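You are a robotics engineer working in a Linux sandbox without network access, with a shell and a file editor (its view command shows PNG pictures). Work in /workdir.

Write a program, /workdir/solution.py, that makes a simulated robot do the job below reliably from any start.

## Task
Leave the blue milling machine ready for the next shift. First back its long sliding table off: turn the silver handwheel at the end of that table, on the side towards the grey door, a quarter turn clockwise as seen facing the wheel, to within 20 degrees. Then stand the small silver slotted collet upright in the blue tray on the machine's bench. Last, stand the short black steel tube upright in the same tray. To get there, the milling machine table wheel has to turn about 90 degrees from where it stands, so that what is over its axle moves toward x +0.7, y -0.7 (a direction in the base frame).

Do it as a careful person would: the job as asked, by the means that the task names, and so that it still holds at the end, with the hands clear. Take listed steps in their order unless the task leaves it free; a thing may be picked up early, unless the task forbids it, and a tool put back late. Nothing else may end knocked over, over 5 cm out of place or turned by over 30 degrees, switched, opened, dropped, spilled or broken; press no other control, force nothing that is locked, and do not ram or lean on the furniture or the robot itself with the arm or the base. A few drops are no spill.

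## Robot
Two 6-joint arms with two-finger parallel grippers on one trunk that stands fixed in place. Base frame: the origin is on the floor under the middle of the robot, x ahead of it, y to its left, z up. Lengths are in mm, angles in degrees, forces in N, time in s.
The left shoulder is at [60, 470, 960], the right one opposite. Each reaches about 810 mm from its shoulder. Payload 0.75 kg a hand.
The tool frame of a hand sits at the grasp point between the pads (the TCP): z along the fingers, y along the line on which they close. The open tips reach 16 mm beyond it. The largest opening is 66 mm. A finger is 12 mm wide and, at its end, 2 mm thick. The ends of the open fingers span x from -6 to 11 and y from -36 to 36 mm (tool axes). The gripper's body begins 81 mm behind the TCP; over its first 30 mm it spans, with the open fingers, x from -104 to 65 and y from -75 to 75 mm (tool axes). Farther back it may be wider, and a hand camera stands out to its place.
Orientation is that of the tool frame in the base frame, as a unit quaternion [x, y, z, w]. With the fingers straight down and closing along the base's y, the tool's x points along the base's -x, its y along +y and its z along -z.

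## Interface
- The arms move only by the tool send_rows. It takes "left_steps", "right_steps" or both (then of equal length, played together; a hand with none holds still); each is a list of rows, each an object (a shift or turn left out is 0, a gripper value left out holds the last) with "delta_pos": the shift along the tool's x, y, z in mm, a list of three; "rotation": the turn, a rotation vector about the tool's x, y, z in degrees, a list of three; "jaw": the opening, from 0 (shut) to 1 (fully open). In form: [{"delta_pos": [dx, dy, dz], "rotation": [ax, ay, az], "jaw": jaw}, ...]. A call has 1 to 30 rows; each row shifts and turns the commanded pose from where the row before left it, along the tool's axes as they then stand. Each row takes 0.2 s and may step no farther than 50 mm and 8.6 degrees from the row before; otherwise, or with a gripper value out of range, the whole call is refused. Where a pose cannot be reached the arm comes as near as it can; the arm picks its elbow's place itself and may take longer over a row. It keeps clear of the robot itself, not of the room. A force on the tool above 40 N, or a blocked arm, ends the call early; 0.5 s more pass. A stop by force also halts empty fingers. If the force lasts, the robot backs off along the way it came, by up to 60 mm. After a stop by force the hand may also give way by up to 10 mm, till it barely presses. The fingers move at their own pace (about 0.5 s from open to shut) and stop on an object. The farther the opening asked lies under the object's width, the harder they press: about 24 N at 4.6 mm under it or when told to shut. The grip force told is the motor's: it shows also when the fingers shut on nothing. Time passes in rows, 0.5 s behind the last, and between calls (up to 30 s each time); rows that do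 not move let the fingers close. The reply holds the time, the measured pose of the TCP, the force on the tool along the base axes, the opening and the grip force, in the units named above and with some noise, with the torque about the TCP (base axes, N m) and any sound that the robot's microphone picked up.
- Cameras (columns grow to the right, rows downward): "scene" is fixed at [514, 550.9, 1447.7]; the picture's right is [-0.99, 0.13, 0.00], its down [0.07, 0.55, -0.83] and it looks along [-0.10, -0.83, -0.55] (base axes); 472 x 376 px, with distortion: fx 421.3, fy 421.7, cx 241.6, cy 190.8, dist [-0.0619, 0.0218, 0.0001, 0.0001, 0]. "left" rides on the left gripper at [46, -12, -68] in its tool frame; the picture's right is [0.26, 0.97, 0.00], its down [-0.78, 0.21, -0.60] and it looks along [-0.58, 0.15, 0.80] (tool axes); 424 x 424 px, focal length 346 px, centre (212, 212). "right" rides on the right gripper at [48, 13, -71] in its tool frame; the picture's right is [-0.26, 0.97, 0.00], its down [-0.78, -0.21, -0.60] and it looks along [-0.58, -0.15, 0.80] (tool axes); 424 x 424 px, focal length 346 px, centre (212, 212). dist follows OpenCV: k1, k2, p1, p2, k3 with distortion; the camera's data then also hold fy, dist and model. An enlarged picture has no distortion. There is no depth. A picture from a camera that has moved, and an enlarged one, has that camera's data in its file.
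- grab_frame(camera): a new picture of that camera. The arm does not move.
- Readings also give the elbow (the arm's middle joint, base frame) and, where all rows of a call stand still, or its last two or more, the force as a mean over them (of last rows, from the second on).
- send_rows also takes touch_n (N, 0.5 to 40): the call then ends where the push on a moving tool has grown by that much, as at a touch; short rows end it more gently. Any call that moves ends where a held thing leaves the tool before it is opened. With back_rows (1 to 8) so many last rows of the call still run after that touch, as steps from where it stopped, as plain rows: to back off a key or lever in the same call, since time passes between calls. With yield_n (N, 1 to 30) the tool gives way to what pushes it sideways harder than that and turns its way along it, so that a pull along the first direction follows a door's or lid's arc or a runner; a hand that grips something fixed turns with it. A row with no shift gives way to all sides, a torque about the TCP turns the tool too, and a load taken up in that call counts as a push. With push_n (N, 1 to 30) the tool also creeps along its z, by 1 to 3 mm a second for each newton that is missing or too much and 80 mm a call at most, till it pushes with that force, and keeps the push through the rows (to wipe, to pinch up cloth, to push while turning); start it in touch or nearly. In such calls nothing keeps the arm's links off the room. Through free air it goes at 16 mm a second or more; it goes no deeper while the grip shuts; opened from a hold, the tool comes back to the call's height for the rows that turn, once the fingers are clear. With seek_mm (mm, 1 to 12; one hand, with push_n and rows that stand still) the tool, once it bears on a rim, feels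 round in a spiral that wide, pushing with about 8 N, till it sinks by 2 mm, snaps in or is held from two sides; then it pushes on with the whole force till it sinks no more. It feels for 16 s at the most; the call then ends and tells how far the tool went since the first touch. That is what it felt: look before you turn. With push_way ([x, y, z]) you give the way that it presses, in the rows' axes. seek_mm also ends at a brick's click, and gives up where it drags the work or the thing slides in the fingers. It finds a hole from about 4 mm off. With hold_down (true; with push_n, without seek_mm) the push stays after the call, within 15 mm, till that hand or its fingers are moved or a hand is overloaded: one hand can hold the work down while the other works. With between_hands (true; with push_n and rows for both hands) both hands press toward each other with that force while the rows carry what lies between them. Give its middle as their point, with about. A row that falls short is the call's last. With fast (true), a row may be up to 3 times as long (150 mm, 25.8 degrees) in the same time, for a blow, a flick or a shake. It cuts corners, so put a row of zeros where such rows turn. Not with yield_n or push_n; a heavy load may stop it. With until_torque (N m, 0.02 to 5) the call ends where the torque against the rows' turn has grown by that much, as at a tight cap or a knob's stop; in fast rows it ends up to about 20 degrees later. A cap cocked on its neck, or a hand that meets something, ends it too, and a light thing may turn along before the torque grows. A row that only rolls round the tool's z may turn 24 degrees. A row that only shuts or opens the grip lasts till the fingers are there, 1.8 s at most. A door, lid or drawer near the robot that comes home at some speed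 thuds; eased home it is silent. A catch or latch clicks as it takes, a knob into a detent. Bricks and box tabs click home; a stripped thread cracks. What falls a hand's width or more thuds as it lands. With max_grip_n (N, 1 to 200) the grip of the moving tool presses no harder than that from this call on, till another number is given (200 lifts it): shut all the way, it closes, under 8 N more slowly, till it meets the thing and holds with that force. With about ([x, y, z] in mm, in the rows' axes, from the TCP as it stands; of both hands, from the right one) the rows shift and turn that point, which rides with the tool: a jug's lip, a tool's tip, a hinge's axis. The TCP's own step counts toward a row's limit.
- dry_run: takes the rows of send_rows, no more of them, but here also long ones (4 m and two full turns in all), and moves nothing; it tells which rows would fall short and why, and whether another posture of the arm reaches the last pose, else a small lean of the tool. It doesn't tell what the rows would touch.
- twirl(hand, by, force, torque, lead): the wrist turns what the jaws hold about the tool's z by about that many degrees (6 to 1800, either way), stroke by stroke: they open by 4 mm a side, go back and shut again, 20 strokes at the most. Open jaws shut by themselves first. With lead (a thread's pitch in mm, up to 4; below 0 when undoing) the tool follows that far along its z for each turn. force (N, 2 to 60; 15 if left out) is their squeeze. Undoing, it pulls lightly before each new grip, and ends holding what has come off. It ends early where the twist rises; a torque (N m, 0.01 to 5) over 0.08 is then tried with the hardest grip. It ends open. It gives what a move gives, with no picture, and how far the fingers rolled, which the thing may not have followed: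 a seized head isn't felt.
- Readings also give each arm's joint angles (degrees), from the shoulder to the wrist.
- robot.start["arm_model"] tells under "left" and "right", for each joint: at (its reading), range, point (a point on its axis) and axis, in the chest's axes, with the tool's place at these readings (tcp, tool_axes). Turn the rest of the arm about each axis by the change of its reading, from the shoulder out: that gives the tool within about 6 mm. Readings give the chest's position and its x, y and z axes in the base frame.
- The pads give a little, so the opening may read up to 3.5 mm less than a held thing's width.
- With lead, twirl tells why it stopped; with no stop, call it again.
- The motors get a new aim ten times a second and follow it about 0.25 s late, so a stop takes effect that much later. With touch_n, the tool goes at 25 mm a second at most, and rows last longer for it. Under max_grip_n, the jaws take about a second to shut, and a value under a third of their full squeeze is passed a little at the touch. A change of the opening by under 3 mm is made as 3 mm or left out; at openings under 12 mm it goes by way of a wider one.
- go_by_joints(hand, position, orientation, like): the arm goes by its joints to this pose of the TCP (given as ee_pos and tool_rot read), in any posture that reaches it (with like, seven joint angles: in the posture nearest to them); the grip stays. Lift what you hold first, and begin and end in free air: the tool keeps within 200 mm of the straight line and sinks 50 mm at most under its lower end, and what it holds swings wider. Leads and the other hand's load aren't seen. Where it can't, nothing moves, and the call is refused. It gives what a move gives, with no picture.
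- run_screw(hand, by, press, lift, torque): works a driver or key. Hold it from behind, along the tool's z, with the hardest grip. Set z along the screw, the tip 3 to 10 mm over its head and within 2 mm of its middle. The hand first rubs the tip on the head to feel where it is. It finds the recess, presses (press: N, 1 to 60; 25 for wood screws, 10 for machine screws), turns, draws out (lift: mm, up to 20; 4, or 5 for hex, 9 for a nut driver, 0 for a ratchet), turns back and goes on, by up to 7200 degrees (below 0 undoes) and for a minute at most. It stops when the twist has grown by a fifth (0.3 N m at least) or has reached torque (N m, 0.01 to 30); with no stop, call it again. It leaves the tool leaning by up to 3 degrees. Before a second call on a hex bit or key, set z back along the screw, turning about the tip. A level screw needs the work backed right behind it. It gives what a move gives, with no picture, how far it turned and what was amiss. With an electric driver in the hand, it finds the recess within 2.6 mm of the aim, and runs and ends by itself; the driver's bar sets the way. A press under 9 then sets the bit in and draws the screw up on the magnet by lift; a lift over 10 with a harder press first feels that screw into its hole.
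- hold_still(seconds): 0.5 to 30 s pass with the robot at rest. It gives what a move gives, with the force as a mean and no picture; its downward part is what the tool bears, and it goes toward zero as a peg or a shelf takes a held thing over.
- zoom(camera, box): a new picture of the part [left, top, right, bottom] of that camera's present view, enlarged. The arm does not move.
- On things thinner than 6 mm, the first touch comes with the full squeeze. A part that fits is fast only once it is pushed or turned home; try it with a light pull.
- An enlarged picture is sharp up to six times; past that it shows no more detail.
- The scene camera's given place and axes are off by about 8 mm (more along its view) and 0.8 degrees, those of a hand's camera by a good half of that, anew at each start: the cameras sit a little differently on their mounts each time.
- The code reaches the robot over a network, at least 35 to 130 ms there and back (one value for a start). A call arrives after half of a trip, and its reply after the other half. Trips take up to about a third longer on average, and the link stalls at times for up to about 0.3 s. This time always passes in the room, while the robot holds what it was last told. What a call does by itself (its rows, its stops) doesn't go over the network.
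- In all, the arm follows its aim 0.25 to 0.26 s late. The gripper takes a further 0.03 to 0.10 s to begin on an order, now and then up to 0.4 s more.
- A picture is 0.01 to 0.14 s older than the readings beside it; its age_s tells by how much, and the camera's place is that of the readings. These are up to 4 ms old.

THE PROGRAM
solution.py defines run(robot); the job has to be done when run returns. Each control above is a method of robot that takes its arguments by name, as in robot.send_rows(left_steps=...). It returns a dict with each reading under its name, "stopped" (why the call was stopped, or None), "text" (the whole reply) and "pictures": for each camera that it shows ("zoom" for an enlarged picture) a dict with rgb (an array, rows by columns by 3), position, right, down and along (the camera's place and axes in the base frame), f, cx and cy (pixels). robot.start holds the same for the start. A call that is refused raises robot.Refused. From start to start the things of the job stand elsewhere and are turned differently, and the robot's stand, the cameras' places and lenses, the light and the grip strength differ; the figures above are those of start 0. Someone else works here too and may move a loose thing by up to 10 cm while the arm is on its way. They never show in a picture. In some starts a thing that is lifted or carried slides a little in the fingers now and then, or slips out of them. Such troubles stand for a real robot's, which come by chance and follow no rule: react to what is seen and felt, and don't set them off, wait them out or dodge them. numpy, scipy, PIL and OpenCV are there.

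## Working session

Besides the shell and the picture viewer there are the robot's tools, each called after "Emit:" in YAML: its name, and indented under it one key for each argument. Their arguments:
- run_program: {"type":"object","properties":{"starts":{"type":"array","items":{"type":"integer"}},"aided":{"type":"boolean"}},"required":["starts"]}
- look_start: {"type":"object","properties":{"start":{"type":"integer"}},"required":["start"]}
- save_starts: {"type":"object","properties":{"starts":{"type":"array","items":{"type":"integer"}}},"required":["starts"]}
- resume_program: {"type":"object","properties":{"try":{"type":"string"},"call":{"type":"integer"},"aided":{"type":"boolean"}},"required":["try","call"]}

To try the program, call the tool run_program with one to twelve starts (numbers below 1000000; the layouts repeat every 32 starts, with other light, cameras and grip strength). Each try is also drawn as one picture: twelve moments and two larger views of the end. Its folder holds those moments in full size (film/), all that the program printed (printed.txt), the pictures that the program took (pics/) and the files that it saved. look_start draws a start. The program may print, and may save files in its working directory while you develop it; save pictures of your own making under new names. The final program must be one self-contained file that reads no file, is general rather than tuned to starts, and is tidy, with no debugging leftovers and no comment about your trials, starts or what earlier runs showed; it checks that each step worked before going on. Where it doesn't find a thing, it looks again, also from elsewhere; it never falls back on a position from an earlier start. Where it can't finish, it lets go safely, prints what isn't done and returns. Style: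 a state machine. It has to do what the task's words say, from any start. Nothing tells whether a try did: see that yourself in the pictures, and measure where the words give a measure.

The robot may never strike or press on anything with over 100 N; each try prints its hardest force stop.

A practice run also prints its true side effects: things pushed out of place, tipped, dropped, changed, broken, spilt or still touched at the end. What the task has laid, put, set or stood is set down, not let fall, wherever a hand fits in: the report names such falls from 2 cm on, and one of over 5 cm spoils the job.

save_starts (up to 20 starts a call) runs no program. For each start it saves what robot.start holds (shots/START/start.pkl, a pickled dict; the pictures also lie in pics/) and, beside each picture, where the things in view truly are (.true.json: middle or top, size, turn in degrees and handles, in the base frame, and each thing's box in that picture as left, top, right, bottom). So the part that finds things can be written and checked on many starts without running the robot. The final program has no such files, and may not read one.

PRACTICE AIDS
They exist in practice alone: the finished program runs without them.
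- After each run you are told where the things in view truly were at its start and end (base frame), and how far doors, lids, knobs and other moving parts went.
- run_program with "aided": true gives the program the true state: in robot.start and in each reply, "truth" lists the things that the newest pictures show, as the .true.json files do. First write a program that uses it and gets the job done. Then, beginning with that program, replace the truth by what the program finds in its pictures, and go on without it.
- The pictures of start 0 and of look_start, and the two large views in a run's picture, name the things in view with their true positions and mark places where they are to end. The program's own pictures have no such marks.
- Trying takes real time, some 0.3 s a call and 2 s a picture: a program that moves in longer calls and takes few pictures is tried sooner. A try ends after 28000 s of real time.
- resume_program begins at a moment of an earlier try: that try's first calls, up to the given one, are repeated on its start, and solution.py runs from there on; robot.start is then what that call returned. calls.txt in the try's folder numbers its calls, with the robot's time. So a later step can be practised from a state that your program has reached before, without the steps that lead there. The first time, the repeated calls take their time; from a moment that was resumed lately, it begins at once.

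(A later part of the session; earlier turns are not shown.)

```bash
cd /workdir/runs; sed -n '/^GRIP_CRANK/,/^SURVEY/p' 023_start98/log.txt | grep -v mount | cut -c1-165 | sed 's/^      //' | sed -n '18,62p'
```

```text
t 53.0 r 18 at [ 691.4 -256.6 1072.8] q [ 11.  46.  48.  44.  40. -57.] lead [ 0.   2.3 -0.1  0.3 -0.3 -0.4] F [ 2.  2. -8.] 66.0 0.0  
    #5 wheel 0.66/0.97 angle -171.1 moved [ 0.4 -3.9  0. ] hand [-0.   0.5  4.3] [ 1.6 -1.6 -0.2]
GRIP_CRANK cpu 14 err [-5.2  3.1 -2.7] [-0.  -0.9  3.8]
t 59.5 r 17 at [ 699.4 -211.5 1066.5] q [ 26.  46.  54. -51.  19. -36.] lead [ 0.2  1.2  0.3 -0.6 -0.2  0.5] F [13.  8.  2.] 66.0 0.1  
    #6 wheel 0.67/1.00 angle -170.3 moved [-2.2  4.4  0. ] hand [ 0.5 -0.9  0.2] [-0.6  0.2 -1.6]
t 61.9 r 3 at [ 696.1 -201.5 1067.7] q [ 28.  45.  53. -58.  23. -28.] lead [ 0.1 -0.3 -0.2 -0.5 -0.   0.3] F [-16. -11.   0.] 66.0 0.1  
t 63.8 r 6 at [ 728.9 -197.2 1051.4] q [ 27.  37.  41. -49.  24. -38.] lead [-0.2 -0.4 -0.6 -0.1  0.2 -0.1] F [-22. -13.  -2.] 66.0 0.1  
    #7 wheel 0.67/0.94 angle -170.3 moved [-0.   0.1  0. ] hand [ 0.  -0.2 -0.6] [-0.1  0.2  0.2]
t 65.9 r 4 at [ 755.  -196.3 1043.6] q [ 26.  28.  27. -41.  28. -48.] lead [-0.2  0.5  1.3 -1.1 -0.9  1.1] F [-25. -14.  -2.] 66.0 0.1  
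t 69.2 r 3 at [ 755.7 -197.2 1040.8] q [ 26.  28.  27. -41.  28. -47.] lead [-0.   0.5  0.7 -0.8 -0.3  0.7] F [2. 2. 4.] 18.2 10.2  
TURN_CRANK cpu 16 err [-4.   3.4 -2.3] [-0.5  0.6  3.6]
t 70.7 r 4 at [ 755.6 -196.9 1044.3] q [ 26.  28.  26. -40.  29. -48.] lead [ 0.2  3.7  0.9 -2.1 -0.8  1.4] F [  4.   1. -12.] 17.7 12.7  
t 72.2 r 4 at [ 756.  -196.9 1046.5] q [ 26.  28.  26. -40.  28. -48.] lead [ 0.   3.6 -0.3 -0.5 -0.4 -0.5] F [31. 18. -5.] 17.4 11.1  
t 74.2 r 4 at [ 756.3 -196.9 1047.8] q [ 26.  28.  27. -40.  28. -47.] lead [-0.1  3.9 -0.5 -0.8 -0.7 -0.6] F [9. 8. 2.] 17.4 11.9  
t 75.6 r 4 at [ 757.1 -196.6 1048.2] q [ 26.  28.  26. -40.  27. -46.] lead [-0.1  4.4 -0.6 -1.1 -0.9 -0.1] F [-3.  1. -3.] 17.2 11.3  
t 77.1 r 4 at [ 758.4 -196.  1052. ] q [ 26.  28.  27. -42.  26. -45.] lead [-0.2  4.5 -1.   0.2 -0.6 -0.9] F [13. 10.  0.] 16.9 10.9  
t 79.1 r 4 at [ 760.9 -195.7 1058. ] q [ 25.  28.  27. -43.  24. -44.] lead [-0.1  4.7 -0.9 -0.1 -0.4 -0.4] F [14. 11. -1.] 16.4 12.3  
t 80.5 r 4 at [ 763.5 -195.4 1065.4] q [ 25.  28.  26. -43.  22. -45.] lead [-0.3  4.6 -0.9 -1.2 -1.1  0.5] F [-1.  2. -3.] 16.4 12.3  
t 82.0 r 4 at [ 766.8 -195.  1074.8] q [ 24.  28.  26. -45.  19. -44.] lead [-0.6  4.5 -1.2  0.3 -1.  -0.6] F [-7. -3. -6.] 16.4 12.3  
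t 83.3 r 3 at [ 767.8 -195.  1074.5] q [ 24.  28.  26. -45.  18. -44.] lead [ 0.1  1.6  0.5 -0.2  0.   0.3] F [-0.  2. 12.] 16.4 12.7  
t 85.2 r 3 at [ 768.9 -193.9 1049.7] q [ 24.  27.  27. -45.  19. -43.] lead [-0.   2.9 -0.3 -0.6 -0.3 -0.3] F [-4. -3.  3.] 66.0 0.0  
t 86.8 r 9 at [ 746.8 -197.8 1019.5] q [ 25.  33.  42. -62.  15. -25.] lead [  1.3  14.3  15.  -22.2  -0.8  21.9] F [-14. -10.   2.] 66.0 0.0  ['stopped in row
t 89.1 r 8 at [ 704.8 -203.5 1069.5] q [ 26.  45.  57. -84.  15.  -2.] lead [-0.1  1.9  0.2  0.4 -0.3 -0.3] F [20.  9. -5.] 66.0 0.1  
READ_WHEEL cpu 16 err [-4.   3.4 -2.3] [-0.5  0.6  3.6]
t 93.6 r 19 at [ 690.9 -257.9 1073.9] q [ 11.  46.  49.  44.  39. -57.] lead [ 0.   1.9 -0.4 -0.1  0.2  0.3] F [ 2.  2. -8.] 66.0 0.1  
    #8 wheel 0.67/0.97 angle -164.4 moved [ 1.6 -3.9  0. ] hand [-0.2  0.5  1.8] [ 0.8 -0.9 -0.5]
  SETBACK the crank is not where it was
RECOVER cpu 18 err [-5.7  3.7 -3. ] [-0.  -0.6  3.9]
READ_WHEEL cpu 18 err [-5.7  3.7 -3. ] [-0.  -0.6  3.9]
    #9 wheel 0.66/0.97 angle -164.3 moved [-0.  -0.2  0. ] hand [ 0.   0.  -0.4] [ 0.1 -0.1 -0. ]
GRIP_CRANK cpu 19 err [-5.4  3.8 -2.8] [ 0.  -0.7  3.9]
t 101.4 r 17 at [ 699.9 -209.2 1068.7] q [ 26.  46.  54. -53.  19. -34.] lead [ 0.1 -0.5  0.5  0.1 -0.4 -0. ] F [-4. -2.  3.] 66.0 0.2  
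    #10 wheel 0.68/1.00 angle -162.9 moved [-1.7  4.3  0. ] hand [ 0.4 -0.9  0.1] [-0.6 -0.  -1.5]
t 103.7 r 3 at [ 698.8 -201.6 1063.6] q [ 28.  44.  53. -58.  23. -28.] lead [ 0.2 -0.6 -0.4  0.2  0.5 -0.2] F [-18. -11.  -0.] 66.0 0.1  
t 105.5 r 6 at [ 731.1 -197.6 1049. ] q [ 27.  36.  40. -50.  25. -38.] lead [-0.2 -0.5 -0.3  1.3  0.2 -1.1] F [-22. -12.  -1.] 66.0 0.1  
    #11 wheel 0.69/0.93 angle -163.0 moved [0.  0.1 0. ] hand [-0.1 -0.2  0.1] [-0.2  0.3  0.3]
t 107.5 r 4 at [ 755.3 -196.2 1037.2] q [ 26.  28.  27. -41.  28. -47.] lead [-0.1 -0.2  0.4 -0.1 -0.2 -0. ] F [-25. -16.  -2.] 66.0 0.0  
t 110.8 r 3 at [ 756.2 -197.7 1036.8] q [ 26.  28.  27. -41.  28. -47.] lead [-0.1  0.1  0.7  0.2 -0.5 -0.1] F [-4. -1.  3.] 18.2 10.2  
TURN_CRANK cpu 21 err [-4.2  3.6 -2.8] [-0.4  0.6  3.6]
t 112.3 r 4 at [ 755.  -197.7 1040.4] q [ 26.  28.  26. -41.  29. -47.] lead [ 0.2  3.3  0.6  0.1 -0.4 -0.6] F [31. 17. -3.] 18.7 11.4  
t 113.8 r 4 at [ 754.7 -197.6 1042.3] q [ 26.  28.  26. -42.  29. -46.] lead [ 0.2  3.4 -0.3  1.   0.1 -1.2] F [30. 13. -8.] 18.5 10.8  
t 115.5 r 4 at [ 754.6 -197.8 1048.5] q [ 26.  28.  25. -42.  30. -46.] lead [ 0.2  3.8  0.5 -0.2 -0.9 -0.5] F [-21. -13.  -5.] 18.2 13.0  ['stopped in row 4 (
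t 117.2 r 5 at [ 755.2 -197.3 1051. ] q [ 26.  28.  25. -42.  30. -46.] lead [-0.1  3.6 -0.7 -0.1 -0.5 -0.8] F [ 21.  13. -11.] 17.7 12.1  
t 118.6 r 4 at [ 757.  -197.2 1055.2] q [ 26.  28.  25. -42.  29. -46.] lead [-0.   3.9 -0.7  0.1 -0.6 -0.6] F [-10.  -5.  -3.] 17.4 11.4  ['stopped in row 3 (
t 120.2 r 5 at [ 758.7 -196.8 1065.7] q [ 26.  28.  25. -43.  27. -46.] lead [-0.2  3.5 -0.8  0.2 -0.7 -0.7] F [ 17.  10. -12.] 17.2 10.9  
```

```bash
cd /workdir/dev; ls; wc -l p*.py; cat build.sh; ls /workdir/runs | tail -20
```

```text
build.sh
bundle.py
dbg.py
e1.py
e2.py
e3.py
e4.py
e5.py
ed.py
exp_common.py
hookA.py
hookB.py
kin.py
log.py
old
p1_geom.py
p2_vision.py
p3_models.py
p4_find.py
p5_arm.py
p6_room.py
p7_plan.py
p8_job.py
t1.py
t10.py
t11.py
t12.py
t13.py
t14.py
t15.py
t16.py
t17.py
t18.py
t19.py
t2.py
t20.py
t21.py
t3.py
t4.py
t5.py
t6.py
t7.py
t8.py
t9.py
topple.py
  134 p1_geom.py
  210 p2_vision.py
  140 p3_models.py
  150 p4_find.py
  245 p5_arm.py
  190 p6_room.py
  183 p7_plan.py
  518 p8_job.py
 1770 total
#!/bin/sh
cd /workdir/dev; cat p1_geom.py p2_vision.py p3_models.py p4_find.py p5_arm.py p6_room.py p7_plan.py p8_job.py "$@" > ../solution.py; python -m pyflakes ../solution.py 2>/dev/null || python -m py_compile ../solution.py
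022_start104
022_start105
022_start106
022_start107
022_start96
022_start97
022_start98
022_start99
023_start108
023_start109
023_start110
023_start111
023_start112
023_start113
023_start114
023_start115
023_start116
023_start117
023_start118
023_start98
```

```bash
cd /workdir/dev; cat p8_job.py
```

```text
# ---------------------------------------------------------------- the job, as a state machine

WHEEL_TURN = -90.0                      # clockwise as seen facing the wheel
WHEEL_TOLERANCE, LONGEST_STROKE = 7.0, 54.0
CRANK_SQUEEZE = 12.0
THINGS = (COLLET, TUBE)                 # in the order in which they go into the tray
STEPS = ("turn the wheel", "stand the collet in the tray", "stand the tube in the tray", "see that both stand")
AHEAD = np.array(list(itertools.product(range(400, 851, 90), range(-500, 201, 100), (850, 1050))), float)
MILL_SEEN, SEEN, FOUND = 0.33, 0.4, 0.52    # least scores: of the mill, of what is expected, of what is searched for
MOST_SETBACKS = 12                      # for one step of the job

State = enum.Enum("State", "PARK FIND_MILL READ_WHEEL GRIP_CRANK TURN_CRANK SURVEY PLAN APPROACH GRASP CARRY SET_DOWN "
                           "RELEASE CHECK RECOVER PUT_ASIDE PUT_DOWN WITHDRAW REPORT DONE")
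WAY_OUT = {State.PUT_ASIDE: State.PUT_DOWN, State.PUT_DOWN: State.REPORT, State.WITHDRAW: State.REPORT}


class Job:
    """Each state is the method of its name and returns the next state.

    A Setback leads to RECOVER, and after too many of them to PUT_ASIDE, which begins the way out.
    """

    def __init__(self, robot):
        self.robot = robot
        self.arms = [Arm(robot, "right"), Arm(robot, "left")]
        self.room = Room(self.arms)
        self.overview = View(robot.start["pictures"]["scene"])
        self.step = 0                   # how many of the STEPS are done
        self.setbacks = Counter()
        self.in_doubt = False           # whether what is in the tray has to be looked at again
        self.crank_start = self.stroke_end = self.detour = self.move = self.load = self.target = None

    def run(self):
        state = State.PARK
        while state is not State.DONE:
            try:
                state = getattr(self, state.name.lower())()
            except (Setback, self.robot.Refused) as trouble:
                print("%s: %s" % (state.name, trouble))
                self.setbacks[self.step] += 1
                state = WAY_OUT.get(state, State.RECOVER if self.tries <= MOST_SETBACKS else State.PUT_ASIDE)

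    @property
    def tries(self):
        return self.setbacks[self.step]

    @property
    def thing(self):
        return THINGS[self.step - 1]

    # ---- moving

    def use(self, arm):
        if arm is not self.arm:
            self.rest(self.arm)
            self.arm = arm

    def travel(self, arm, goal):
        for _ in range(4):
            if gap(arm.tool, goal) < 8 and np.linalg.norm(turn_of(goal[:3, :3].T @ arm.tool[:3, :3])) < 3:
                return
            if self.room.mill is None:
                path = arm.swing(arm.posture, arm.joints(goal)[0])
            else:
                path = self.room.route(arm, goal, self.load if arm is self.arm else None)
            if path is None:
                raise Setback("there is no clear way for the %s arm" % arm.side)
            stopped = arm.play(path)
            self.check_hold()
            if not stopped:
                return
            if arm.posture[2] > 45:
                break
        raise Setback("the %s arm was stopped on its way" % arm.side)

    def settle(self, goal, tolerance):
        """Goes straight to the goal and corrects until the tool is there."""
        for _ in range(4):
            if gap(self.arm.tool, goal) < tolerance:
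                return
            self.arm.glide(goal)
            self.check_hold()
        if gap(self.arm.tool, goal) > tolerance + 6:
            raise Setback("the %s hand stays %.0f mm from its aim" % (self.arm.side, gap(self.arm.tool, goal)))

    def get_clear(self, goal):
        """Goes straight to the goal or, if the arm cannot, swings up from its shoulder."""
        if self.arm.can_glide(goal):
            self.settle(goal, 10)
        else:
            self.arm.play(self.arm.swing(self.arm.posture, self.arm.posture + [0, 8, 0, 0, 0, 0]))

    def lower(self, tool, deepest):
        """Goes down from the tool pose until the hand stays behind its aim because the load is borne."""
        for depth in np.arange(1, deepest, 4):
            goal = raised(tool, -depth)
            stopped = self.arm.glide(goal, 4, learn=False)
            self.check_hold()
            if not stopped and depth > 1 and self.arm.tool[2, 3] - goal[2, 3] > 5:
                return
        raise Setback("the %s does not come to rest" % self.load.thing.name)

    def let_go(self, opening):
        """Opens the fingers that far if they grip something, draws them back unless they are clear, and opens them."""
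        arm, self.load = self.arm, None
        if arm.gripping:
            arm.relax()
            arm.set_jaws(opening)
        if self.room.clearance(arm, arm.posture[None], FULL_OPENING, travelling=True)[0] < MARGIN:
            self.get_clear(backed(arm.tool, 65))
        if arm.opening < FULL_OPENING - 3:
            arm.set_jaws(FULL_OPENING)

    def rest(self, arm):
        """Draws the arm in to its shoulder, out of the scene camera's way."""
        work = AHEAD if self.room.mill is None else place(self.room.mill, [*bench_spots(60), HUB[:3, 3]])
        tools = [arm.drawn_in(azimuth, 0) for azimuth in (arm.first_azimuth, arm.first_azimuth / 2, 0)]
        hidden = [arm.body(arm.joints(tool)).hides(work, self.overview.camera[:3, 3]).mean() for tool in tools]
        self.travel(arm, tools[np.argmin(np.round(hidden, 1))])

    def check_hold(self):
        if self.load and not self.arm.gripping:
            thing, frame, self.load = self.load.thing, self.arm.tool @ self.load.grip, None
            self.room.things[thing] = pose((*frame[:2, 3], BENCH_Z + thing.height / 2), frame[:3, :3])
            raise Setback("the %s has left the fingers" % thing.name)

    # ---- looking

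    def leeway(self, reach):
        """How far round its expected place something is looked for: farther after each setback."""
        return reach + 10 * min(self.tries, 3)

    def scene_view(self, point=None):
        """The scene camera's view, enlarged round the point if one is given."""
        if point is None:
            picture = self.robot.grab_frame(camera="scene")["pictures"]["scene"]
        else:
            size, seen_at = self.overview.size, place(inverse(self.room.scene_error), point)
            half = size / size[1] * min(110 * self.overview.scale(seen_at), size[1] / 4)
            middle = np.clip(self.overview.pixels(seen_at), half, size - half)
            box = [int(round(edge)) for edge in (*(middle - half), *(middle + half))]
            picture = self.robot.zoom(camera="scene", box=box)["pictures"]["zoom"]
        arms = [(np.eye(4), [arm.body() for arm in self.arms])]
        return View(picture, self.room.scene_error @ given_camera(picture), arms)

    def hand_view(self):
        view = self.arm.view(self.arm.picture())
        if self.load:
            self.room.things[self.load.thing] = self.arm.tool @ self.load.grip
        return view

    def vantage(self, arm, point, distance, side, leave_out=()):
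        """Where to look at the point from; after each setback it is another place."""
        elsewhere = turn(UP * 110 * self.tries) @ [0.4 * (self.tries > 0), 0, 0]
        return choose_vantage(self.room, arm, point, distance, unit(side) + elsewhere, self.load, leave_out)

    def go_to_see(self, point, distance, side, leave_out=()):
        vantage = self.vantage(self.arm, point, distance, side, leave_out)
        if not np.isfinite(vantage.cost):
            raise Setback("the %s hand cannot get a view of that place" % self.arm.side)
        self.travel(self.arm, vantage.tool)

    def adopt(self, view, fit, frame):
        """Learns where the hand is, and shifts the whole room, from the fit of something expected in the frame."""
        self.arm.adopt(fit.camera)
        view.move_to(fit.camera)
        self.room.shift(pose((fit.pose - frame)[:3, 3]))

    def sight_wheel(self, reach, span):
        """Finds the wheel again, and its crank within `span` degrees of where it was."""
        room, view = self.room, self.hand_view()
        last = room.crank or 0.0
        fit = find_wheel(view, room.mill, last + np.arange(-span, span + 1, 5), reach)
        if fit.score < SEEN:
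            raise Setback("the wheel is not where it was")
        room.crank = last + (crank_angle(room.mill, fit.pose) - last + 180) % 360 - 180
        self.adopt(view, fit, room.mill @ HUB)

    def sight_thing(self, view, thing, reach):
        frame = self.room.things[thing]
        fallen = 4 * on_its_side(frame)
        fit = track(view.behind(self.room.screens([thing])), thing.edges, spun(thing, frame), reach,
                    (reach / 4, reach / 4, 0, fallen, fallen, 6), HAND_CAMERA_SD)
        if fit.score < SEEN:
            raise Setback("the %s is not where it was" % thing.name)
        self.adopt(view, fit, frame)
        self.room.things[thing] = fit.pose

    def sight_tray(self, view, reach):
        """The fit of the tray in the hand's view; only a good one is taken over."""
        fit = track(view.behind(self.room.screens(["tray"])), tray_edges, [self.room.tray], reach,
                    (reach / 4, reach / 4, 0, 0, 0, 0), HAND_CAMERA_SD, 0.12)
        if fit.score >= SEEN:
            self.adopt(view, fit, self.room.tray)
        return fit

    def sight_load(self, view):
        """Measures how the thing sits in the fingers, in which it may have slid or swung, unless its foot is hidden."""
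        thing, tool = self.load.thing, self.arm.tool
        frames = spun(thing, tool @ self.load.grip)
        if self.room.hidden(frames[0][:3, 3] - UP * (thing.height / 2 - 2), view.camera[None, :3, 3], [thing]).any():
            return
        unmoved = view.behind([]).fit(thing.edges, frames[0], (0.5,) * 6, reaches=(2, 2))
        fit = track(view, thing.edges, frames, 10, (4, 4, 4, 6, 6, 6))
        if fit.score < FOUND or not between_pads(thing, inverse(tool) @ fit.pose):
            frames = [nudged(frame, spin=tool[:3, 1] * swing) for frame in frames for swing in range(-72, 73, 12)]
            fit = track(view, thing.edges, frames, 18, (8, 8, 8, 6, 6, 6))
        if fit.score >= max(FOUND, unmoved.score + 0.06) and between_pads(thing, inverse(tool) @ fit.pose):
            self.load = Load(thing, inverse(tool) @ fit.pose)

    def sight_load_from_afar(self):
        """Learns where the hand is from where the scene camera sees its load, if it does."""
        arm, thing, frame = self.arm, self.load.thing, self.arm.tool @ self.load.grip
        view = self.scene_view(frame[:3, 3]).behind(self.room.screens([thing]))
        fit = track(view, thing.edges, spun(thing, frame), 14, (5, 5, 3, 2, 2, 6))
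        if fit.score >= FOUND:
            arm.adopt(pose((fit.pose - frame)[:3, 3]) @ arm.tool @ arm.mount)

    def bench_views(self, missing, guesses):
        """Views of the bench for as long as they are asked for: from the scene camera, then from the hand.

        They go first to where what is still missing was last, and to the best guesses for it.
        """
        last = {"tray": self.room.tray, **self.room.things}

        def points():
            for what in list(missing):
                for frame in (last.get(what), guesses[what].pose):
                    if what in missing and frame is not None:
                        yield frame[:3, 3]
            yield from place(self.room.mill, bench_spots(150))

        yield self.scene_view()
        yield from map(self.scene_view, points())
        for point in points():
            if np.isfinite(self.vantage(self.arm, point, 270, UP, missing).cost):
                self.go_to_see(point, 270, UP, missing)
                yield self.hand_view()

    # ---- states: getting ready

    def park(self):
        for arm in self.arms:
            arm.view(self.robot.start["pictures"][arm.side])
            self.rest(arm)
            arm.view(arm.picture())
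        return State.FIND_MILL

    def find_mill(self):
        """Looks for the mill with the scene camera; after a setback also with a hand, each time another way."""
        room, view, shoulders = self.room, self.scene_view(), [arm.shoulder for arm in self.arms]
        fit = find_mill(view, shoulders, SCENE_CAMERA_SD)
        if fit.score >= MILL_SEEN:
            room.scene_error = fit.camera @ inverse(view.camera) @ room.scene_error
        elif self.tries:
            self.use(self.arms[self.tries // 4 % 2])
            self.travel(self.arm, self.arm.drawn_in(self.arm.azimuth(AHEAD.mean(0)) + 20 * (self.tries % 3 - 1), 35))
            fit = find_mill(self.hand_view(), shoulders, HAND_CAMERA_SD)
        if fit.score < MILL_SEEN:
            raise Setback("the milling machine is not to be seen")
        room.mill = fit.pose
        return State.READ_WHEEL

    # ---- states: the wheel

    def read_wheel(self):
        """Reads the crank's angle, which counts only if it agrees with where the crank was left."""
        room, expected = self.room, self.room.crank
        hub, front = place(room.mill, HUB[:3, 3] - [0, 30, 0]), room.mill[:3, :3] @ [-0.4, -1, 0.4]
        self.use(min(self.arms, key=lambda arm: self.vantage(arm, hub, 230, front).cost))
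        self.go_to_see(hub, 230, front)
        self.sight_wheel(45, 180)
        if expected is not None and abs(room.crank - expected) > 15:
            raise Setback("the crank is not where it was")
        left = WHEEL_TURN if self.crank_start is None else self.crank_start + WHEEL_TURN - room.crank
        if abs(left) < WHEEL_TOLERANCE + self.tries / 2:
            self.step += 1
            return State.SURVEY
        self.stroke_end = room.crank + left / np.ceil(abs(left) / LONGEST_STROKE)
        return State.GRIP_CRANK

    def grip_crank(self):
        room, expected = self.room, self.room.crank
        arm, hold = plan_stroke(room, self.arms, self.stroke_end)
        self.use(arm)
        self.travel(arm, backed(hold, 60))
        self.sight_wheel(35, 60)
        if abs(room.crank - expected) > 15:
            raise Setback("the crank is not where it was")
        if self.crank_start is None:
            self.crank_start = (room.crank + expected) / 2
        hold = plan_stroke(room, [arm], self.stroke_end)[1]
        self.travel(arm, backed(hold, 60))
        self.settle(backed(hold, 25), 6)
        offset = hold[:3, 3] - crank_point(room, room.crank)
        self.sight_wheel(10, 5)
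        self.settle(pose(crank_point(room, room.crank) + offset, hold[:3, :3]), 3)
        arm.set_jaws(0, CRANK_SQUEEZE)
        if not CRANK_RADIUS < arm.opening < 2.5 * CRANK_RADIUS:
            raise Setback("the fingers missed the crank")
        return State.TURN_CRANK

    def turn_crank(self):
        """Takes the crank round in short moves, leaning on it the more the farther it has trailed."""
        room, arm = self.room, self.arm
        angles = np.linspace(room.crank, self.stroke_end, int(abs(self.stroke_end - room.crank) / 1.5) + 2)
        whole = crank_paths(room, arm, arm.posture[None], angles)[:, 0]
        pads = carried(arm.forward(whole)[0] @ arm.error, [PAD])[:, 0]
        done, push, brace = 0, 6.0, 0.1
        for _ in range(14):
            ahead = min(done + 8, len(angles) - 1)
            path = crank_paths(room, arm, arm.posture[None], np.linspace(angles[done], angles[ahead], 4))[1:, 0]
            if min(whole[:, 2].min(), path[:, 2].min()) < 1:
                raise Setback("the hand cannot follow the crank from this grip")
            way = unit(crank_point(room, angles[ahead]) - crank_point(room, angles[done]))
            stopped = arm.play(path - [0, 0, brace, 0, 0, 0], push * arm.leaning(path[-1], way), learn=False)
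            done = np.argmin(np.linalg.norm(pads - place(arm.tool, PAD), axis=1))
            room.crank = angles[done]
            if done >= len(angles) - 3 or not arm.gripping:
                break
            if stopped:
                brace += 0.25
            else:
                push = np.clip(push + 0.7 * (ahead - done) * np.linalg.norm(pads[1] - pads[0]), 0, 35)
        self.let_go(FULL_OPENING)
        if done < len(angles) / 2:
            raise Setback("the wheel did not follow the hand")
        return State.READ_WHEEL

    # ---- states: the loose things

    def survey(self):
        """Finds the tray, the things that are still to be moved and, when in doubt, those already in the tray."""
        room = self.room
        missing = ["tray", *([] if self.load else THINGS if self.in_doubt else THINGS[self.step - 1:])]
        guesses = dict.fromkeys(missing, NO_FIT)
        if not self.load:
            self.rest(self.arm)
        for view in self.bench_views(missing, guesses):
            for what in list(missing):
                view.behind(room.screens(missing))
                if what == "tray":
                    fit = find_tray(view, room.mill)
                else:
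                    fit = find_thing(view, what, place(room.mill, bench_spots(70)), FOUND)
                if fit is NO_FIT or not room.has_place_for(fit.pose, missing):
                    continue
                guesses[what] = best_fit([guesses[what], fit])
                if fit.score >= FOUND:
                    room.put(what, fit.pose, view.camera[:3, 3])
                    missing.remove(what)
            if not missing:
                break
        if "tray" in missing:
            raise Setback("the tray is not to be found")
        if self.load:
            return State.CARRY
        for k, thing in enumerate(THINGS):
            if thing not in missing and not room.stands_in_tray(thing):
                self.step = min(self.step, k + 1)
        self.in_doubt = bool(missing)
        if self.step > len(THINGS) and not missing:
            self.step += 1
            return State.WITHDRAW
        if self.step > len(THINGS) or self.thing in missing:
            raise Setback("the %s is not to be found" % missing[-1].name)
        return State.PLAN

    def plan(self):
        room, thing = self.room, self.thing
        self.detour = 8 if on_its_side(room.things[thing]) else 50
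        self.move = plan_move(room, thing, *all_targets(room, thing, self.detour))
        if self.move is None:
            raise Setback("no arm can take the %s" % thing.name)
        self.use(self.move.arm)
        return State.APPROACH

    def pick_pose(self):
        return aligned(self.move.pick, self.move.grip, self.room.things[self.thing])

    def approach(self):
        thing, middle = self.thing, self.room.things[self.thing][:3, 3]
        self.go_to_see(middle, 200, unit(place(self.move.pick, self.arm.mount[:3, 3]) - middle) + UP, [thing])
        self.sight_thing(self.hand_view(), thing, self.leeway(36))
        pick = choose_pick(self.room, self.arm, thing, self.move.grip)
        if not np.isfinite(pick.cost):
            raise Setback("the %s cannot be taken as planned" % thing.name)
        self.move = self.move._replace(pick=pick.tool)
        return State.GRASP

    def grasp(self):
        thing, arm = self.thing, self.arm
        self.travel(arm, backed(self.pick_pose(), 70))
        arm.set_jaws(approach_opening(thing, self.room.things[thing]))
        self.sight_thing(self.hand_view(), thing, self.leeway(18))
        self.room.vain_picks.append(self.pick_pose())
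        for back, tolerance in ((32, 3), (0, 2)):
            self.settle(backed(self.pick_pose(), back), tolerance)
            self.sight_thing(self.hand_view(), thing, 8)
        self.settle(self.pick_pose(), 2.5)
        grip = inverse(arm.tool) @ self.room.things[thing]
        arm.set_jaws(0)
        if not -6 < arm.opening - 2 * thing.radius < 4:
            raise Setback("the fingers missed the middle of the %s" % thing.name)
        self.room.vain_picks.clear()
        self.load = Load(thing, nudged(grip, (0, -grip[1, 3], 0)))
        self.get_clear(raised(arm.tool, 45))
        return State.CARRY

    def carry(self):
        room, thing = self.room, self.thing
        self.sight_load(self.hand_view())
        choice = choose_place(room, self.arm, self.load, *all_targets(room, thing, self.detour))
        if not np.isfinite(choice.cost):
            raise Setback("the %s cannot be set down from this grip" % thing.name)
        self.move = self.move._replace(place=choice.tool)
        self.target = inverse(room.mill) @ choice.tool @ self.load.grip
        self.travel(self.arm, raised(choice.tool, 55))
        return State.SET_DOWN

    def place_pose(self):
        return aligned(self.move.place, self.load.grip, self.room.mill @ self.target)

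    def set_down(self):
        room, grip = self.room, self.load.grip
        view = self.scene_view().behind(room.screens(["tray", self.thing]))
        from_afar = track(view, tray_edges, [room.tray], 5, (3, 3, 1, 0, 0, 2), least_share=0.25)
        confirmed = from_afar.score >= SEEN and gap(from_afar.pose, room.tray) < 6
        if not confirmed and from_afar.share > 0.5 + 0.1 * self.tries:
            raise Setback("the tray is not where it was")
        for height, reach in ((28, self.leeway(18)), (8, 9), (0, 6)):
            view = self.hand_view()
            from_near = self.sight_tray(view, reach)
            self.sight_load(view)
            if gap(grip, self.load.grip) > 5 or angle_between(grip[:3, 2], self.load.grip[:3, 2]) > 9:
                raise Setback("the %s has slid in the fingers" % self.thing.name)
            if not confirmed and from_near.score < SEEN and from_near.share > 0.25 + 0.05 * self.tries:
                raise Setback("the tray is not where it was")
            if from_near.score < SEEN and height:
                self.sight_load_from_afar()
            if height:
                self.settle(raised(self.place_pose(), height), 2.5)
        self.lower(self.place_pose(), 26)
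        return State.RELEASE

    def release(self):
        room, thing, view = self.room, self.thing, self.hand_view()
        self.sight_tray(view, 6)
        self.sight_load(view)
        frame, target = self.arm.tool @ self.load.grip, room.mill @ self.target
        if frame[2, 3] - target[2, 3] > 17 or angle_between(frame[:3, 2], target[:3, 2]) > 13:
            raise Setback("the %s does not rest on its foot" % thing.name)
        room.things[thing] = pose((*frame[:2, 3], target[2, 3]), target[:3, :3])
        self.step += 1
        self.let_go(release_opening(thing))
        return State.CHECK

    def check(self):
        """Sees from above whether the things that were let go of stand in the tray."""
        for thing in THINGS[:self.step - 1]:
            self.go_to_see(self.room.things[thing][:3, 3], 230, UP, [thing])
            view = self.hand_view()
            self.sight_tray(view, 22)
            self.sight_thing(view, thing, 18)
            if not self.room.stands_in_tray(thing):
                raise Setback("the %s does not stand in the tray" % thing.name)
        if self.step <= len(THINGS):
            return State.SURVEY
        self.step += 1
        return State.WITHDRAW

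    # ---- states: trouble, and the way out

    def recover(self):
        arm = self.arm
        arm.forget_lag()
        if self.room.mill is None:
            return State.FIND_MILL
        self.in_doubt = True
        if self.load:
            self.get_clear(raised(arm.tool, max(BENCH_Z + 85 - arm.tool[2, 3], 0)))
        elif arm.opening < FULL_OPENING - 3:
            self.let_go(arm.opening + 16)
        return State.SURVEY if self.step else State.READ_WHEEL

    def put_aside(self):
        """Takes a load that is still held to a free place on the bench."""
        if self.load:
            choice = choose_place(self.room, self.arm, self.load, *bench_targets(self.room, self.load.thing))
            if np.isfinite(choice.cost):
                self.travel(self.arm, raised(choice.tool, 25))
        return State.PUT_DOWN

    def put_down(self):
        if self.load:
            self.lower(self.arm.tool, self.arm.tool[2, 3] - BENCH_Z + 15)
        return State.WITHDRAW

    def withdraw(self):
        if self.arm.opening < FULL_OPENING - 3:
            self.let_go(self.arm.opening + 16)
        self.rest(self.arm)
        return State.REPORT

    def report(self):
        if self.step < len(STEPS):
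            print("Not done: %s." % "; ".join(STEPS[self.step:]))
        else:
            print("Done: the wheel is turned by %.0f degrees, and the collet and the tube stand in the tray."
                  % (self.crank_start - self.room.crank))
        return State.DONE


def run(robot):
    Job(robot).run()
```

```bash
cd /workdir/dev; cat p5_arm.py; cat log.py; cat topple.py hookA.py hookB.py
```

```text
# ---------------------------------------------------------------- the arms
# Joints: swing about the upright, rise of the upper arm, elbow (0 is straight), forearm twist, wrist bend, roll.

FULL_OPENING = 66.0
PAD = np.array([2.5, 0.0, 4.0])         # where a thing's axis should cross between the pads, in the tool's frame
REST = np.array([220.0, 0.0, 140.0])    # where a resting hand is, from its shoulder
JOINT_RANGE = np.array([(-110, 14, 18, -150, 14, -160), (110, 135, 150, 150, 118, 160)], float)
JOINT_LAG = np.array([(0.1, -0.1, -0.7, -1.2, -0.4, 0.4),       # command minus reading of a joint that falls
                      (0.4, 2.2, 0.1, -0.9, 0.05, 0.7)])        # and of one that grows
JOINT_GIVE = np.array([1.0, 1.0, 1.0, 3.0, 3.0, 3.0])           # how soft the joints are against each other
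FOREARM_RADII, UPPER_ARM_RADII = (72, 58, 46, 38, 38, 38), (45, 45, 45, 55)     # of balls along the links


class Setback(Exception):
    """A step did not work; the state machine decides how to go on."""


def tool_at(point, axes):
    return pose(point - axes @ PAD, axes)


def backed(tool, distance):
    return tool @ pose(UP * -distance)


def raised(frame, height):
    return pose(UP * height) @ frame


def link_axes(swing, slope):
    """Axes of a link with z along it, for arrays of its swing and of its slope above the level."""
    return turn(np.outer(swing, UP)) @ turn(np.outer(90 - slope, (0, 1, 0)))


@functools.cache
def hand_balls(side, opening):
    """The hand as balls (x, y, z, radius) in the tool's frame."""
    camera_y = 14 if side == "right" else -14
    balls = [(54, camera_y, -80, 15), (38, camera_y, -88, 12), (-82, 7, -121, 25), (-82, -7, -121, 25),
             (-48, 0, -125, 16), (-18, 0, -90, 22), (18, 0, -90, 22), (0, 0, -122, 33), (0, 0, -160, 37),
             (0, 0, -200, 38)] + [(0, y, -82, 21) for y in (-60, -35, 35, 60)]
    for back, k, edge in itertools.product((2, 12, 25, 40, 57, 72), (1, -1), (1, -1)):
        radius = max(0.8 + 0.165 * back, 2.5)
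        half_width = 5 + 0.3 * min(back, 62) - 0.7 * radius
        balls.append((3 - 0.06 * back + edge * half_width, k * (opening / 2 + 0.8 + 0.25 * back), 15 - back, radius))
    return np.array(balls, float)


class Arm:
    """One arm. Tool poses given to it and taken from it are true ones: the readings corrected by what was seen."""

    def __init__(self, robot, side):
        start = robot.start
        self.robot, self.side = robot, side
        points = np.array(start["arm_model"][side]["point"])
        self.shoulder = points[1] + start["chest position"]
        self.upper, self.fore = np.linalg.norm(points[3] - points[1]), np.linalg.norm(points[5] - points[3])
        self.hand = np.linalg.norm(start["arm_model"][side]["tcp"] - points[5])
        self.take_readings(start)
        self.command, self.lag = self.reading, JOINT_LAG.copy()
        self.given_mount = inverse(self.reading) @ given_camera(start["pictures"][side])
        self.mount, self.finger_pictures = self.given_mount, []
        self.error = np.eye(4)
        self.first_azimuth = self.azimuth(self.reading[:3, 3])

    def take_readings(self, reply):
        axes = Rotation.from_quat(reply[self.side + "_tool_rot"]).as_matrix()
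        self.reading = pose(reply[self.side + "_ee_pos"], axes)
        self.opening = reply[self.side + "_opening"]
        self.gripping = self.opening > 5 and reply[self.side + "_grasp_force"] > 4

    @property
    def tool(self):
        return self.reading @ self.error

    @property
    def posture(self):
        return self.solve(self.reading)[0]

    def azimuth(self, point):
        return heading(point - self.shoulder)

    def drawn_in(self, azimuth, pitch):
        return pose(self.shoulder + turn(UP * azimuth) @ (REST + [3 * pitch, 0, 0]), aim(azimuth, pitch))

    def solve(self, readings):
        readings = np.reshape(readings, (-1, 4, 4))
        span = readings[:, :3, 3] - self.hand * readings[:, :3, 2] - self.shoulder
        length = np.linalg.norm(span, axis=1)
        spread = (self.upper ** 2 + length ** 2 - self.fore ** 2) / (2 * self.upper * length)
        fold = (length ** 2 - self.upper ** 2 - self.fore ** 2) / (2 * self.upper * self.fore)
        swing, rise, elbow = np.degrees([np.arctan2(span[:, 1], span[:, 0]),
                                         np.arcsin(span[:, 2] / length) + np.arccos(np.clip(spread, -1, 1)),
                                         np.arccos(np.clip(fold, -1, 1))])
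        wrist = link_axes(swing, rise - elbow).transpose(0, 2, 1) @ readings[:, :3, :3]
        return np.c_[swing, rise, elbow, np.degrees(np.c_[np.arctan2(wrist[:, 1, 2], wrist[:, 0, 2]),
                                                          np.arccos(np.clip(wrist[:, 2, 2], -1, 1)),
                                                          np.arctan2(wrist[:, 2, 1], -wrist[:, 2, 0])])]

    def joints(self, tools):
        return self.solve(np.asarray(tools) @ inverse(self.error))

    def forward(self, joints):
        """Readings, elbows and wrists for an array of joint angles."""
        swing, rise, elbow, twist, bend, roll = np.reshape(joints, (-1, 6)).T
        forearm = link_axes(swing, rise - elbow)
        axes = forearm @ link_axes(twist, 90 - bend) @ turn(np.outer(roll, UP))
        elbows = self.shoulder + self.upper * link_axes(swing, rise)[:, :, 2]
        wrists = elbows + self.fore * forearm[:, :, 2]
        return poses(wrists + self.hand * axes[:, :, 2], axes), elbows, wrists

    def strain(self, joints):
        """How awkward each posture is: high with a straight elbow or wrist, infinite out of range."""
        _, rise, elbow, twist, bend, roll = joints.T
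        strain = (34 / (elbow + 1)) ** 3 + (18 / (bend + 1)) ** 3 + (twist / 130) ** 2 + (roll / 150) ** 4
        out = self.upper * np.cos(np.radians(rise)) + self.fore * np.cos(np.radians(rise - elbow))
        possible = ((joints > JOINT_RANGE[0]) & (joints < JOINT_RANGE[1])).all(1) & (out > 120)
        return np.where(possible, strain + 3 * np.maximum(1 - out / 230, 0), np.inf)

    def balls(self, joints, opening):
        """True tool poses, and centres and radii of balls that cover the hand and the links, for each posture."""
        readings, elbows, wrists = self.forward(joints)
        tools, hand = readings @ self.error, hand_balls(self.side, round(opening))
        links = [elbows + (wrists - elbows) * k / 6 for k in range(6)]
        links += [self.shoulder + (elbows - self.shoulder) * k / 4 for k in range(4)]
        centres = np.concatenate([carried(tools, hand[:, :3]), np.stack(links, axis=1)], axis=1)
        return tools, centres, np.r_[hand[:, 3], FOREARM_RADII, UPPER_ARM_RADII]

    def body(self, joints=None):
        _, centres, radii = self.balls(self.posture if joints is None else joints, self.opening)
        return Balls(centres[0], radii)

    def swing(self, start, end, spacing=22.0, degrees=5.5):
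        """Postures from one posture to another, with every joint moving evenly."""
        tools = self.forward(np.linspace(start, end, 5))[0]
        length = np.linalg.norm(np.diff(tools[:, :3, 3], axis=0), axis=1).max() * 4
        angle = np.linalg.norm(turn_of(tools[1:, :3, :3] @ tools[:-1, :3, :3].transpose(0, 2, 1)), axis=1).max() * 4
        count = int(max(length / spacing, angle / degrees, np.abs(end - start).max() / degrees / 1.5)) + 1
        return np.linspace(start, end, count + 1)[1:]

    def straight(self, goal, spacing):
        """Postures that take the tool to the goal on a straight line."""
        start = self.tool
        shift, twist = (goal - start)[:3, 3], turn_of(goal[:3, :3] @ start[:3, :3].T)
        count = int(max(np.linalg.norm(shift) / spacing, np.linalg.norm(twist) / 3)) + 1
        share = np.arange(1, count + 1)[:, None] / count
        return self.joints(poses(start[:3, 3] + share * shift, turn(share * twist) @ start[:3, :3]))

    def send(self, rows, **options):
        reply = self.robot.send_rows(**{self.side + "_steps": rows}, **options)
        self.take_readings(reply)
        return reply

    def play(self, path, push=0.0, learn=True):
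        """Takes the joints along the path, leading each by its lag. Gives why it ended early, or None."""
        last = self.solve(self.command)[0]
        lead, leads, commands = last - self.posture, [], []
        for step, joints, extra in zip(np.diff(path, axis=0, prepend=[self.posture]), path,
                                       np.broadcast_to(push, np.shape(path))):
            lead = np.clip(lead + 12 * step, *self.lag)
            leads.append(lead)
            commands += list(self.swing(last, joints + lead + extra, 42, 8))
            last = commands[-1]
        commands = self.forward(commands + [last])[0]
        for first in range(0, len(commands), 30):
            rows = []
            for command in commands[first:first + 30]:
                step = inverse(self.command) @ command
                rows.append({"delta_pos": step[:3, 3].tolist(), "rotation": turn_of(step[:3, :3]).tolist()})
                self.command = command
            reply = self.send(rows)
            if reply["stopped"]:
                self.command = self.reading
                return reply["stopped"]
            if "short by" in reply["text"]:
                nearest = np.argmin(np.linalg.norm(path - self.posture, axis=1))
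                self.command = self.forward(self.posture + leads[nearest])[0][0]
                return "out of reach"
        if learn:
            miss = np.clip(path[-1] - self.posture, -1, 1)
            dragged = np.abs(self.lag - lead) < 0.02
            self.lag += np.where(dragged, 0.7, 0.4) * miss * dragged.any(0)
            self.lag[1] = np.maximum(self.lag[1], self.lag[0] + 0.1)
        return None

    def can_glide(self, goal, spacing=9.0):
        path = self.straight(goal, spacing)
        return path[:, 2].min() > 8 and np.abs(np.diff(path, axis=0, prepend=[self.posture])).max() < 45

    def glide(self, goal, spacing=9.0, learn=True):
        if not self.can_glide(goal, spacing):
            raise Setback("the %s arm cannot go there on a straight line" % self.side)
        return self.play(self.straight(goal, spacing), learn=learn)

    def forget_lag(self):
        """Drops what was learnt about the joints' lag, which is wrong if the hand was held up."""
        self.lag = JOINT_LAG.copy()

    def relax(self):
        """Takes the push out of the joints, so that friction alone holds them."""
        lead = self.solve(self.command)[0] - self.posture
        self.play([self.posture], push=self.lag.mean(0) - np.clip(lead, *self.lag), learn=False)

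    def leaning(self, joints, direction):
        """The lead of the joints that pushes the tool along the direction, for each mm that it would give."""
        tips = self.forward(np.vstack([joints, joints + 0.1 * np.eye(6)]))[0][:, :3, 3]
        leverage = (tips[1:] - tips[0]) @ direction / 0.1
        return JOINT_GIVE * leverage / (JOINT_GIVE @ leverage ** 2)

    def set_jaws(self, opening, squeeze=200):
        rows = [{"jaw": float(np.clip(opening / FULL_OPENING, 0, 1))}] + [{"delta_pos": [0, 0, 0]}] * 2
        if self.send(rows, max_grip_n=squeeze)["stopped"]:
            self.command = self.reading

    def picture(self):
        return self.robot.grab_frame(camera=self.side)["pictures"][self.side]

    def view(self, picture):
        """The picture as a view from where the camera truly is."""
        self.reading = given_camera(picture) @ inverse(self.given_mount)
        if len(self.finger_pictures) < 6 and self.opening > FULL_OPENING - 1.5:
            self.calibrate_mount(picture)
        return View(picture, self.tool @ self.mount, [(self.tool, fingers(self.opening, 1.5))], self.tool)

    def adopt(self, camera):
        """Learns the hand's error from where its camera was found to be."""
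        self.error = inverse(self.reading) @ camera @ inverse(self.mount)

    def calibrate_mount(self, picture):
        """Finds how the camera sits on the hand from where it sees the fingertips.

        Only the fingers stay dark in all pictures, so the brightest of them, pixel by pixel, shows their outline.
        """
        self.finger_pictures.append(picture["rgb"].max(2, keepdims=True))
        brightest = np.max(self.finger_pictures, axis=0)
        outline = np.maximum(brightest, 0.55 * np.median(brightest)).repeat(3, axis=2)
        view, model = View({**picture, "rgb": outline}, self.given_mount), finger_edges(self.opening)
        guesses = [pose(self.given_mount[:3, 2] * depth) for depth in np.arange(-22, 22, 0.7)]
        (_, shift), guess = max(((view.scan(model, guess, 70), guess) for guess in guesses), key=lambda s: s[0][0])
        guess = nudged(guess, self.given_mount[:3, :2] @ shift / view.scale(place(guess, UP * 10)))
        fit = view.fit(model, guess, (3, 3, 3, 0.5, 0.5, 0.5), reaches=(8, 6, 4, 3, 2, 2))
        if fit.score > 0.5:
            self.mount = inverse(fit.pose) @ self.given_mount


import time, pickle
np.set_printoptions(suppress=True,precision=1,linewidth=220)
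_LOG=open('log.txt','w'); _N=[0]; _TRUTH={}; _T0=time.process_time()
def _p(*a): print(*a,file=_LOG,flush=True)
_send=Arm.send
def _s2(self,rows,**k):
    r=_send(self,rows,**k); now=[t.get('now') for t in r.get('truth',[]) if 'table wheel' in t['name']]
    for t in r.get('truth',[]): _TRUTH[t['name']]=t
    notes=[l[:110] for l in r['text'].split('\n') if not l.startswith(('time','left_','right_','chest','right joints','left joints','stops so far'))]
    _p('      t',r['time'],self.side[0],len(rows),'at',self.tool[:3,3],'q',self.posture.round(),'lead',self.solve(self.command)[0]-self.posture,'F',np.round(r[self.side+'_ft_force']),self.opening,r[self.side+'_grasp_force'],now or '',notes or '')
    if r['stopped']: print('  stop:',r['time'],r['stopped'][:70],self.posture.round())
    return r
Arm.send=_s2
def _draw(view,model,fit,name,prior=None):
    im=cv2.resize(((view.rgb/255.)**.75*255).astype(np.uint8),None,fx=1.5,fy=1.5,interpolation=cv2.INTER_CUBIC)
    col=[(255,60,60),(255,255,0),(0,255,255),(0,255,0)]
    if fit.pose is not None:
        _,px,n,k,_=view.project(model,fit.pose,fit.camera)
        for p,kk in zip(px,k): cv2.circle(im,tuple(np.round(((p+.5)*1.5-.5)*8).astype(int).tolist()),7,col[kk],-1,cv2.LINE_AA,3)
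    _N[0]+=1; cv2.putText(im,'%d %s %.2f/%.2f'%(_N[0],name,fit.score,fit.share),(3,15),0,.55,(255,255,0),1,cv2.LINE_AA)
    cv2.imwrite('f%03d.jpg'%_N[0],im[...,::-1],[1,85])
_track,_search=track,search
def track(view,model,frames,reach,*a,**k):
    f=_track(view,model,frames,reach,*a,**k); _draw(view,model,f,model.__name__)
    _CASES.append(('track',_N[0],view.pic,view.camera,view.pivot,model.__name__,frames[0],reach,f))
    if f.pose is None: _p('    #%d track'%_N[0],model.__name__,'none'); return f
    d=f.camera@inverse(view.camera)
    _p('    #%d track'%_N[0],model.__name__,'%.2f/%.2f'%(f.score,f.share),'at',f.pose[:3,3],'moved',(f.pose-frames[0])[:3,3],turn_of(f.pose[:3,:3]@frames[0][:3,:3].T),'hand',place(d,view.pivot)-view.pivot,turn_of(d[:3,:3])); return f
def search(view,model,*a,**k):
    f=_search(view,model,*a,**k); _draw(view,model,f,model.__name__)
    _CASES.append(('search',_N[0],view.pic,view.camera,view.pivot,model.__name__,None,None,f))
    _p('    #%d search'%_N[0],model.__name__,'%.2f/%.2f'%(f.score,f.share),'' if f.pose is None else (f.pose[:3,3],f.pose[:3,2].round(2))); return f
_CASES=[]
_vi=View.__init__
def _vi2(self,picture,*a,**k): _vi(self,picture,*a,**k); self.pic=picture
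View.__init__=_vi2
_fw=find_wheel
def find_wheel(view,mill,angles,reach):
    global track
    t=track; track=_track
    f=_fw(view,mill,angles,reach); track=t; _draw(view,wheel_edges,f,'wheel')
    _CASES.append(('wheel',_N[0],view.pic,view.camera,view.pivot,'wheel',mill,reach,f))
    if f.pose is None: _p('    #%d wheel none'%_N[0]); return f
    d=f.camera@inverse(view.camera)
    _p('    #%d wheel %.2f/%.2f angle %.1f'%(_N[0],f.score,f.share,crank_angle(mill,f.pose)),'moved',(f.pose-mill@HUB)[:3,3],'hand',place(d,view.pivot)-view.pivot,turn_of(d[:3,:3])); return f
_fm=find_mill
def find_mill(view,*a):
    f=_fm(view,*a); _draw(view,mill_edges,f,'mill'); _p('    #%d mill %.2f/%.2f'%(_N[0],f.score,f.share)); return f
_cm=Arm.calibrate_mount
def _cm2(self,p):
    _cm(self,p); _p('    mount',self.side,len(self.finger_pictures),(inverse(self.given_mount)@self.mount)[:3,3])
Arm.calibrate_mount=_cm2
def _wrap(name):
    f=getattr(Job,name)
    def g(self):
        a=self.arm; _p(name.upper(),'cpu %.0f'%(time.process_time()-_T0),'err',a.error[:3,3],turn_of(a.error[:3,:3]))
        try: r=f(self)
        except Setback as e: _p('  SETBACK',e); raise
        if name=='find_mill': _p('  mill',self.room.mill[:3,3],heading(self.room.mill[:3,0]))
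        if name=='plan': _p('  plan %.1f'%self.move.cost,self.arm.side,'lean %.0f'%angle_between(-self.move.pick[:3,2],UP),self.arm.joints(self.move.pick),self.arm.joints(self.move.place))
        return r
    setattr(Job,name,g)
for _s in State:
    if _s is not State.DONE: _wrap(_s.name.lower())
def run(robot):
    j=Job(robot)
    try: j.run()
    finally:
        r=j.room
        print('end: setbacks',sum(j.setbacks.values()),'cpu %.0f'%(time.process_time()-_T0),{t.name:f[:3,3].round() for t,f in r.things.items()})
        pickle.dump([c[:-1]+(tuple(c[-1]),) for c in _CASES if KEEP],open('cases.pkl','wb'))
KEEP=True


_TOPPLED=set()
def _topple(name):
    f=getattr(Job,name)
    def g(self):
        if self.thing not in _TOPPLED:
            _TOPPLED.add(self.thing); a=self.arm
            for sign in (1,-1):
                goal=a.tool@pose(PAD)@pose(axes=turn([0,sign*42,0]))@pose(-PAD)
                if name=='carry': goal=raised(goal,-15)
                if np.isfinite(a.strain(a.joints(goal)))[0] and self.room.clearance(a,a.joints(goal),40,leave_out=[self.thing])[0]>0:
                    a.glide(goal); break
            else: print('hook: no tilt')
            a.set_jaws(2*self.thing.radius+12); print('hook: dropped',self.thing.name)
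            self.check_hold()
        return f(self)
    setattr(Job,name,g)
_topple('carry')
_topple('set_down')
```

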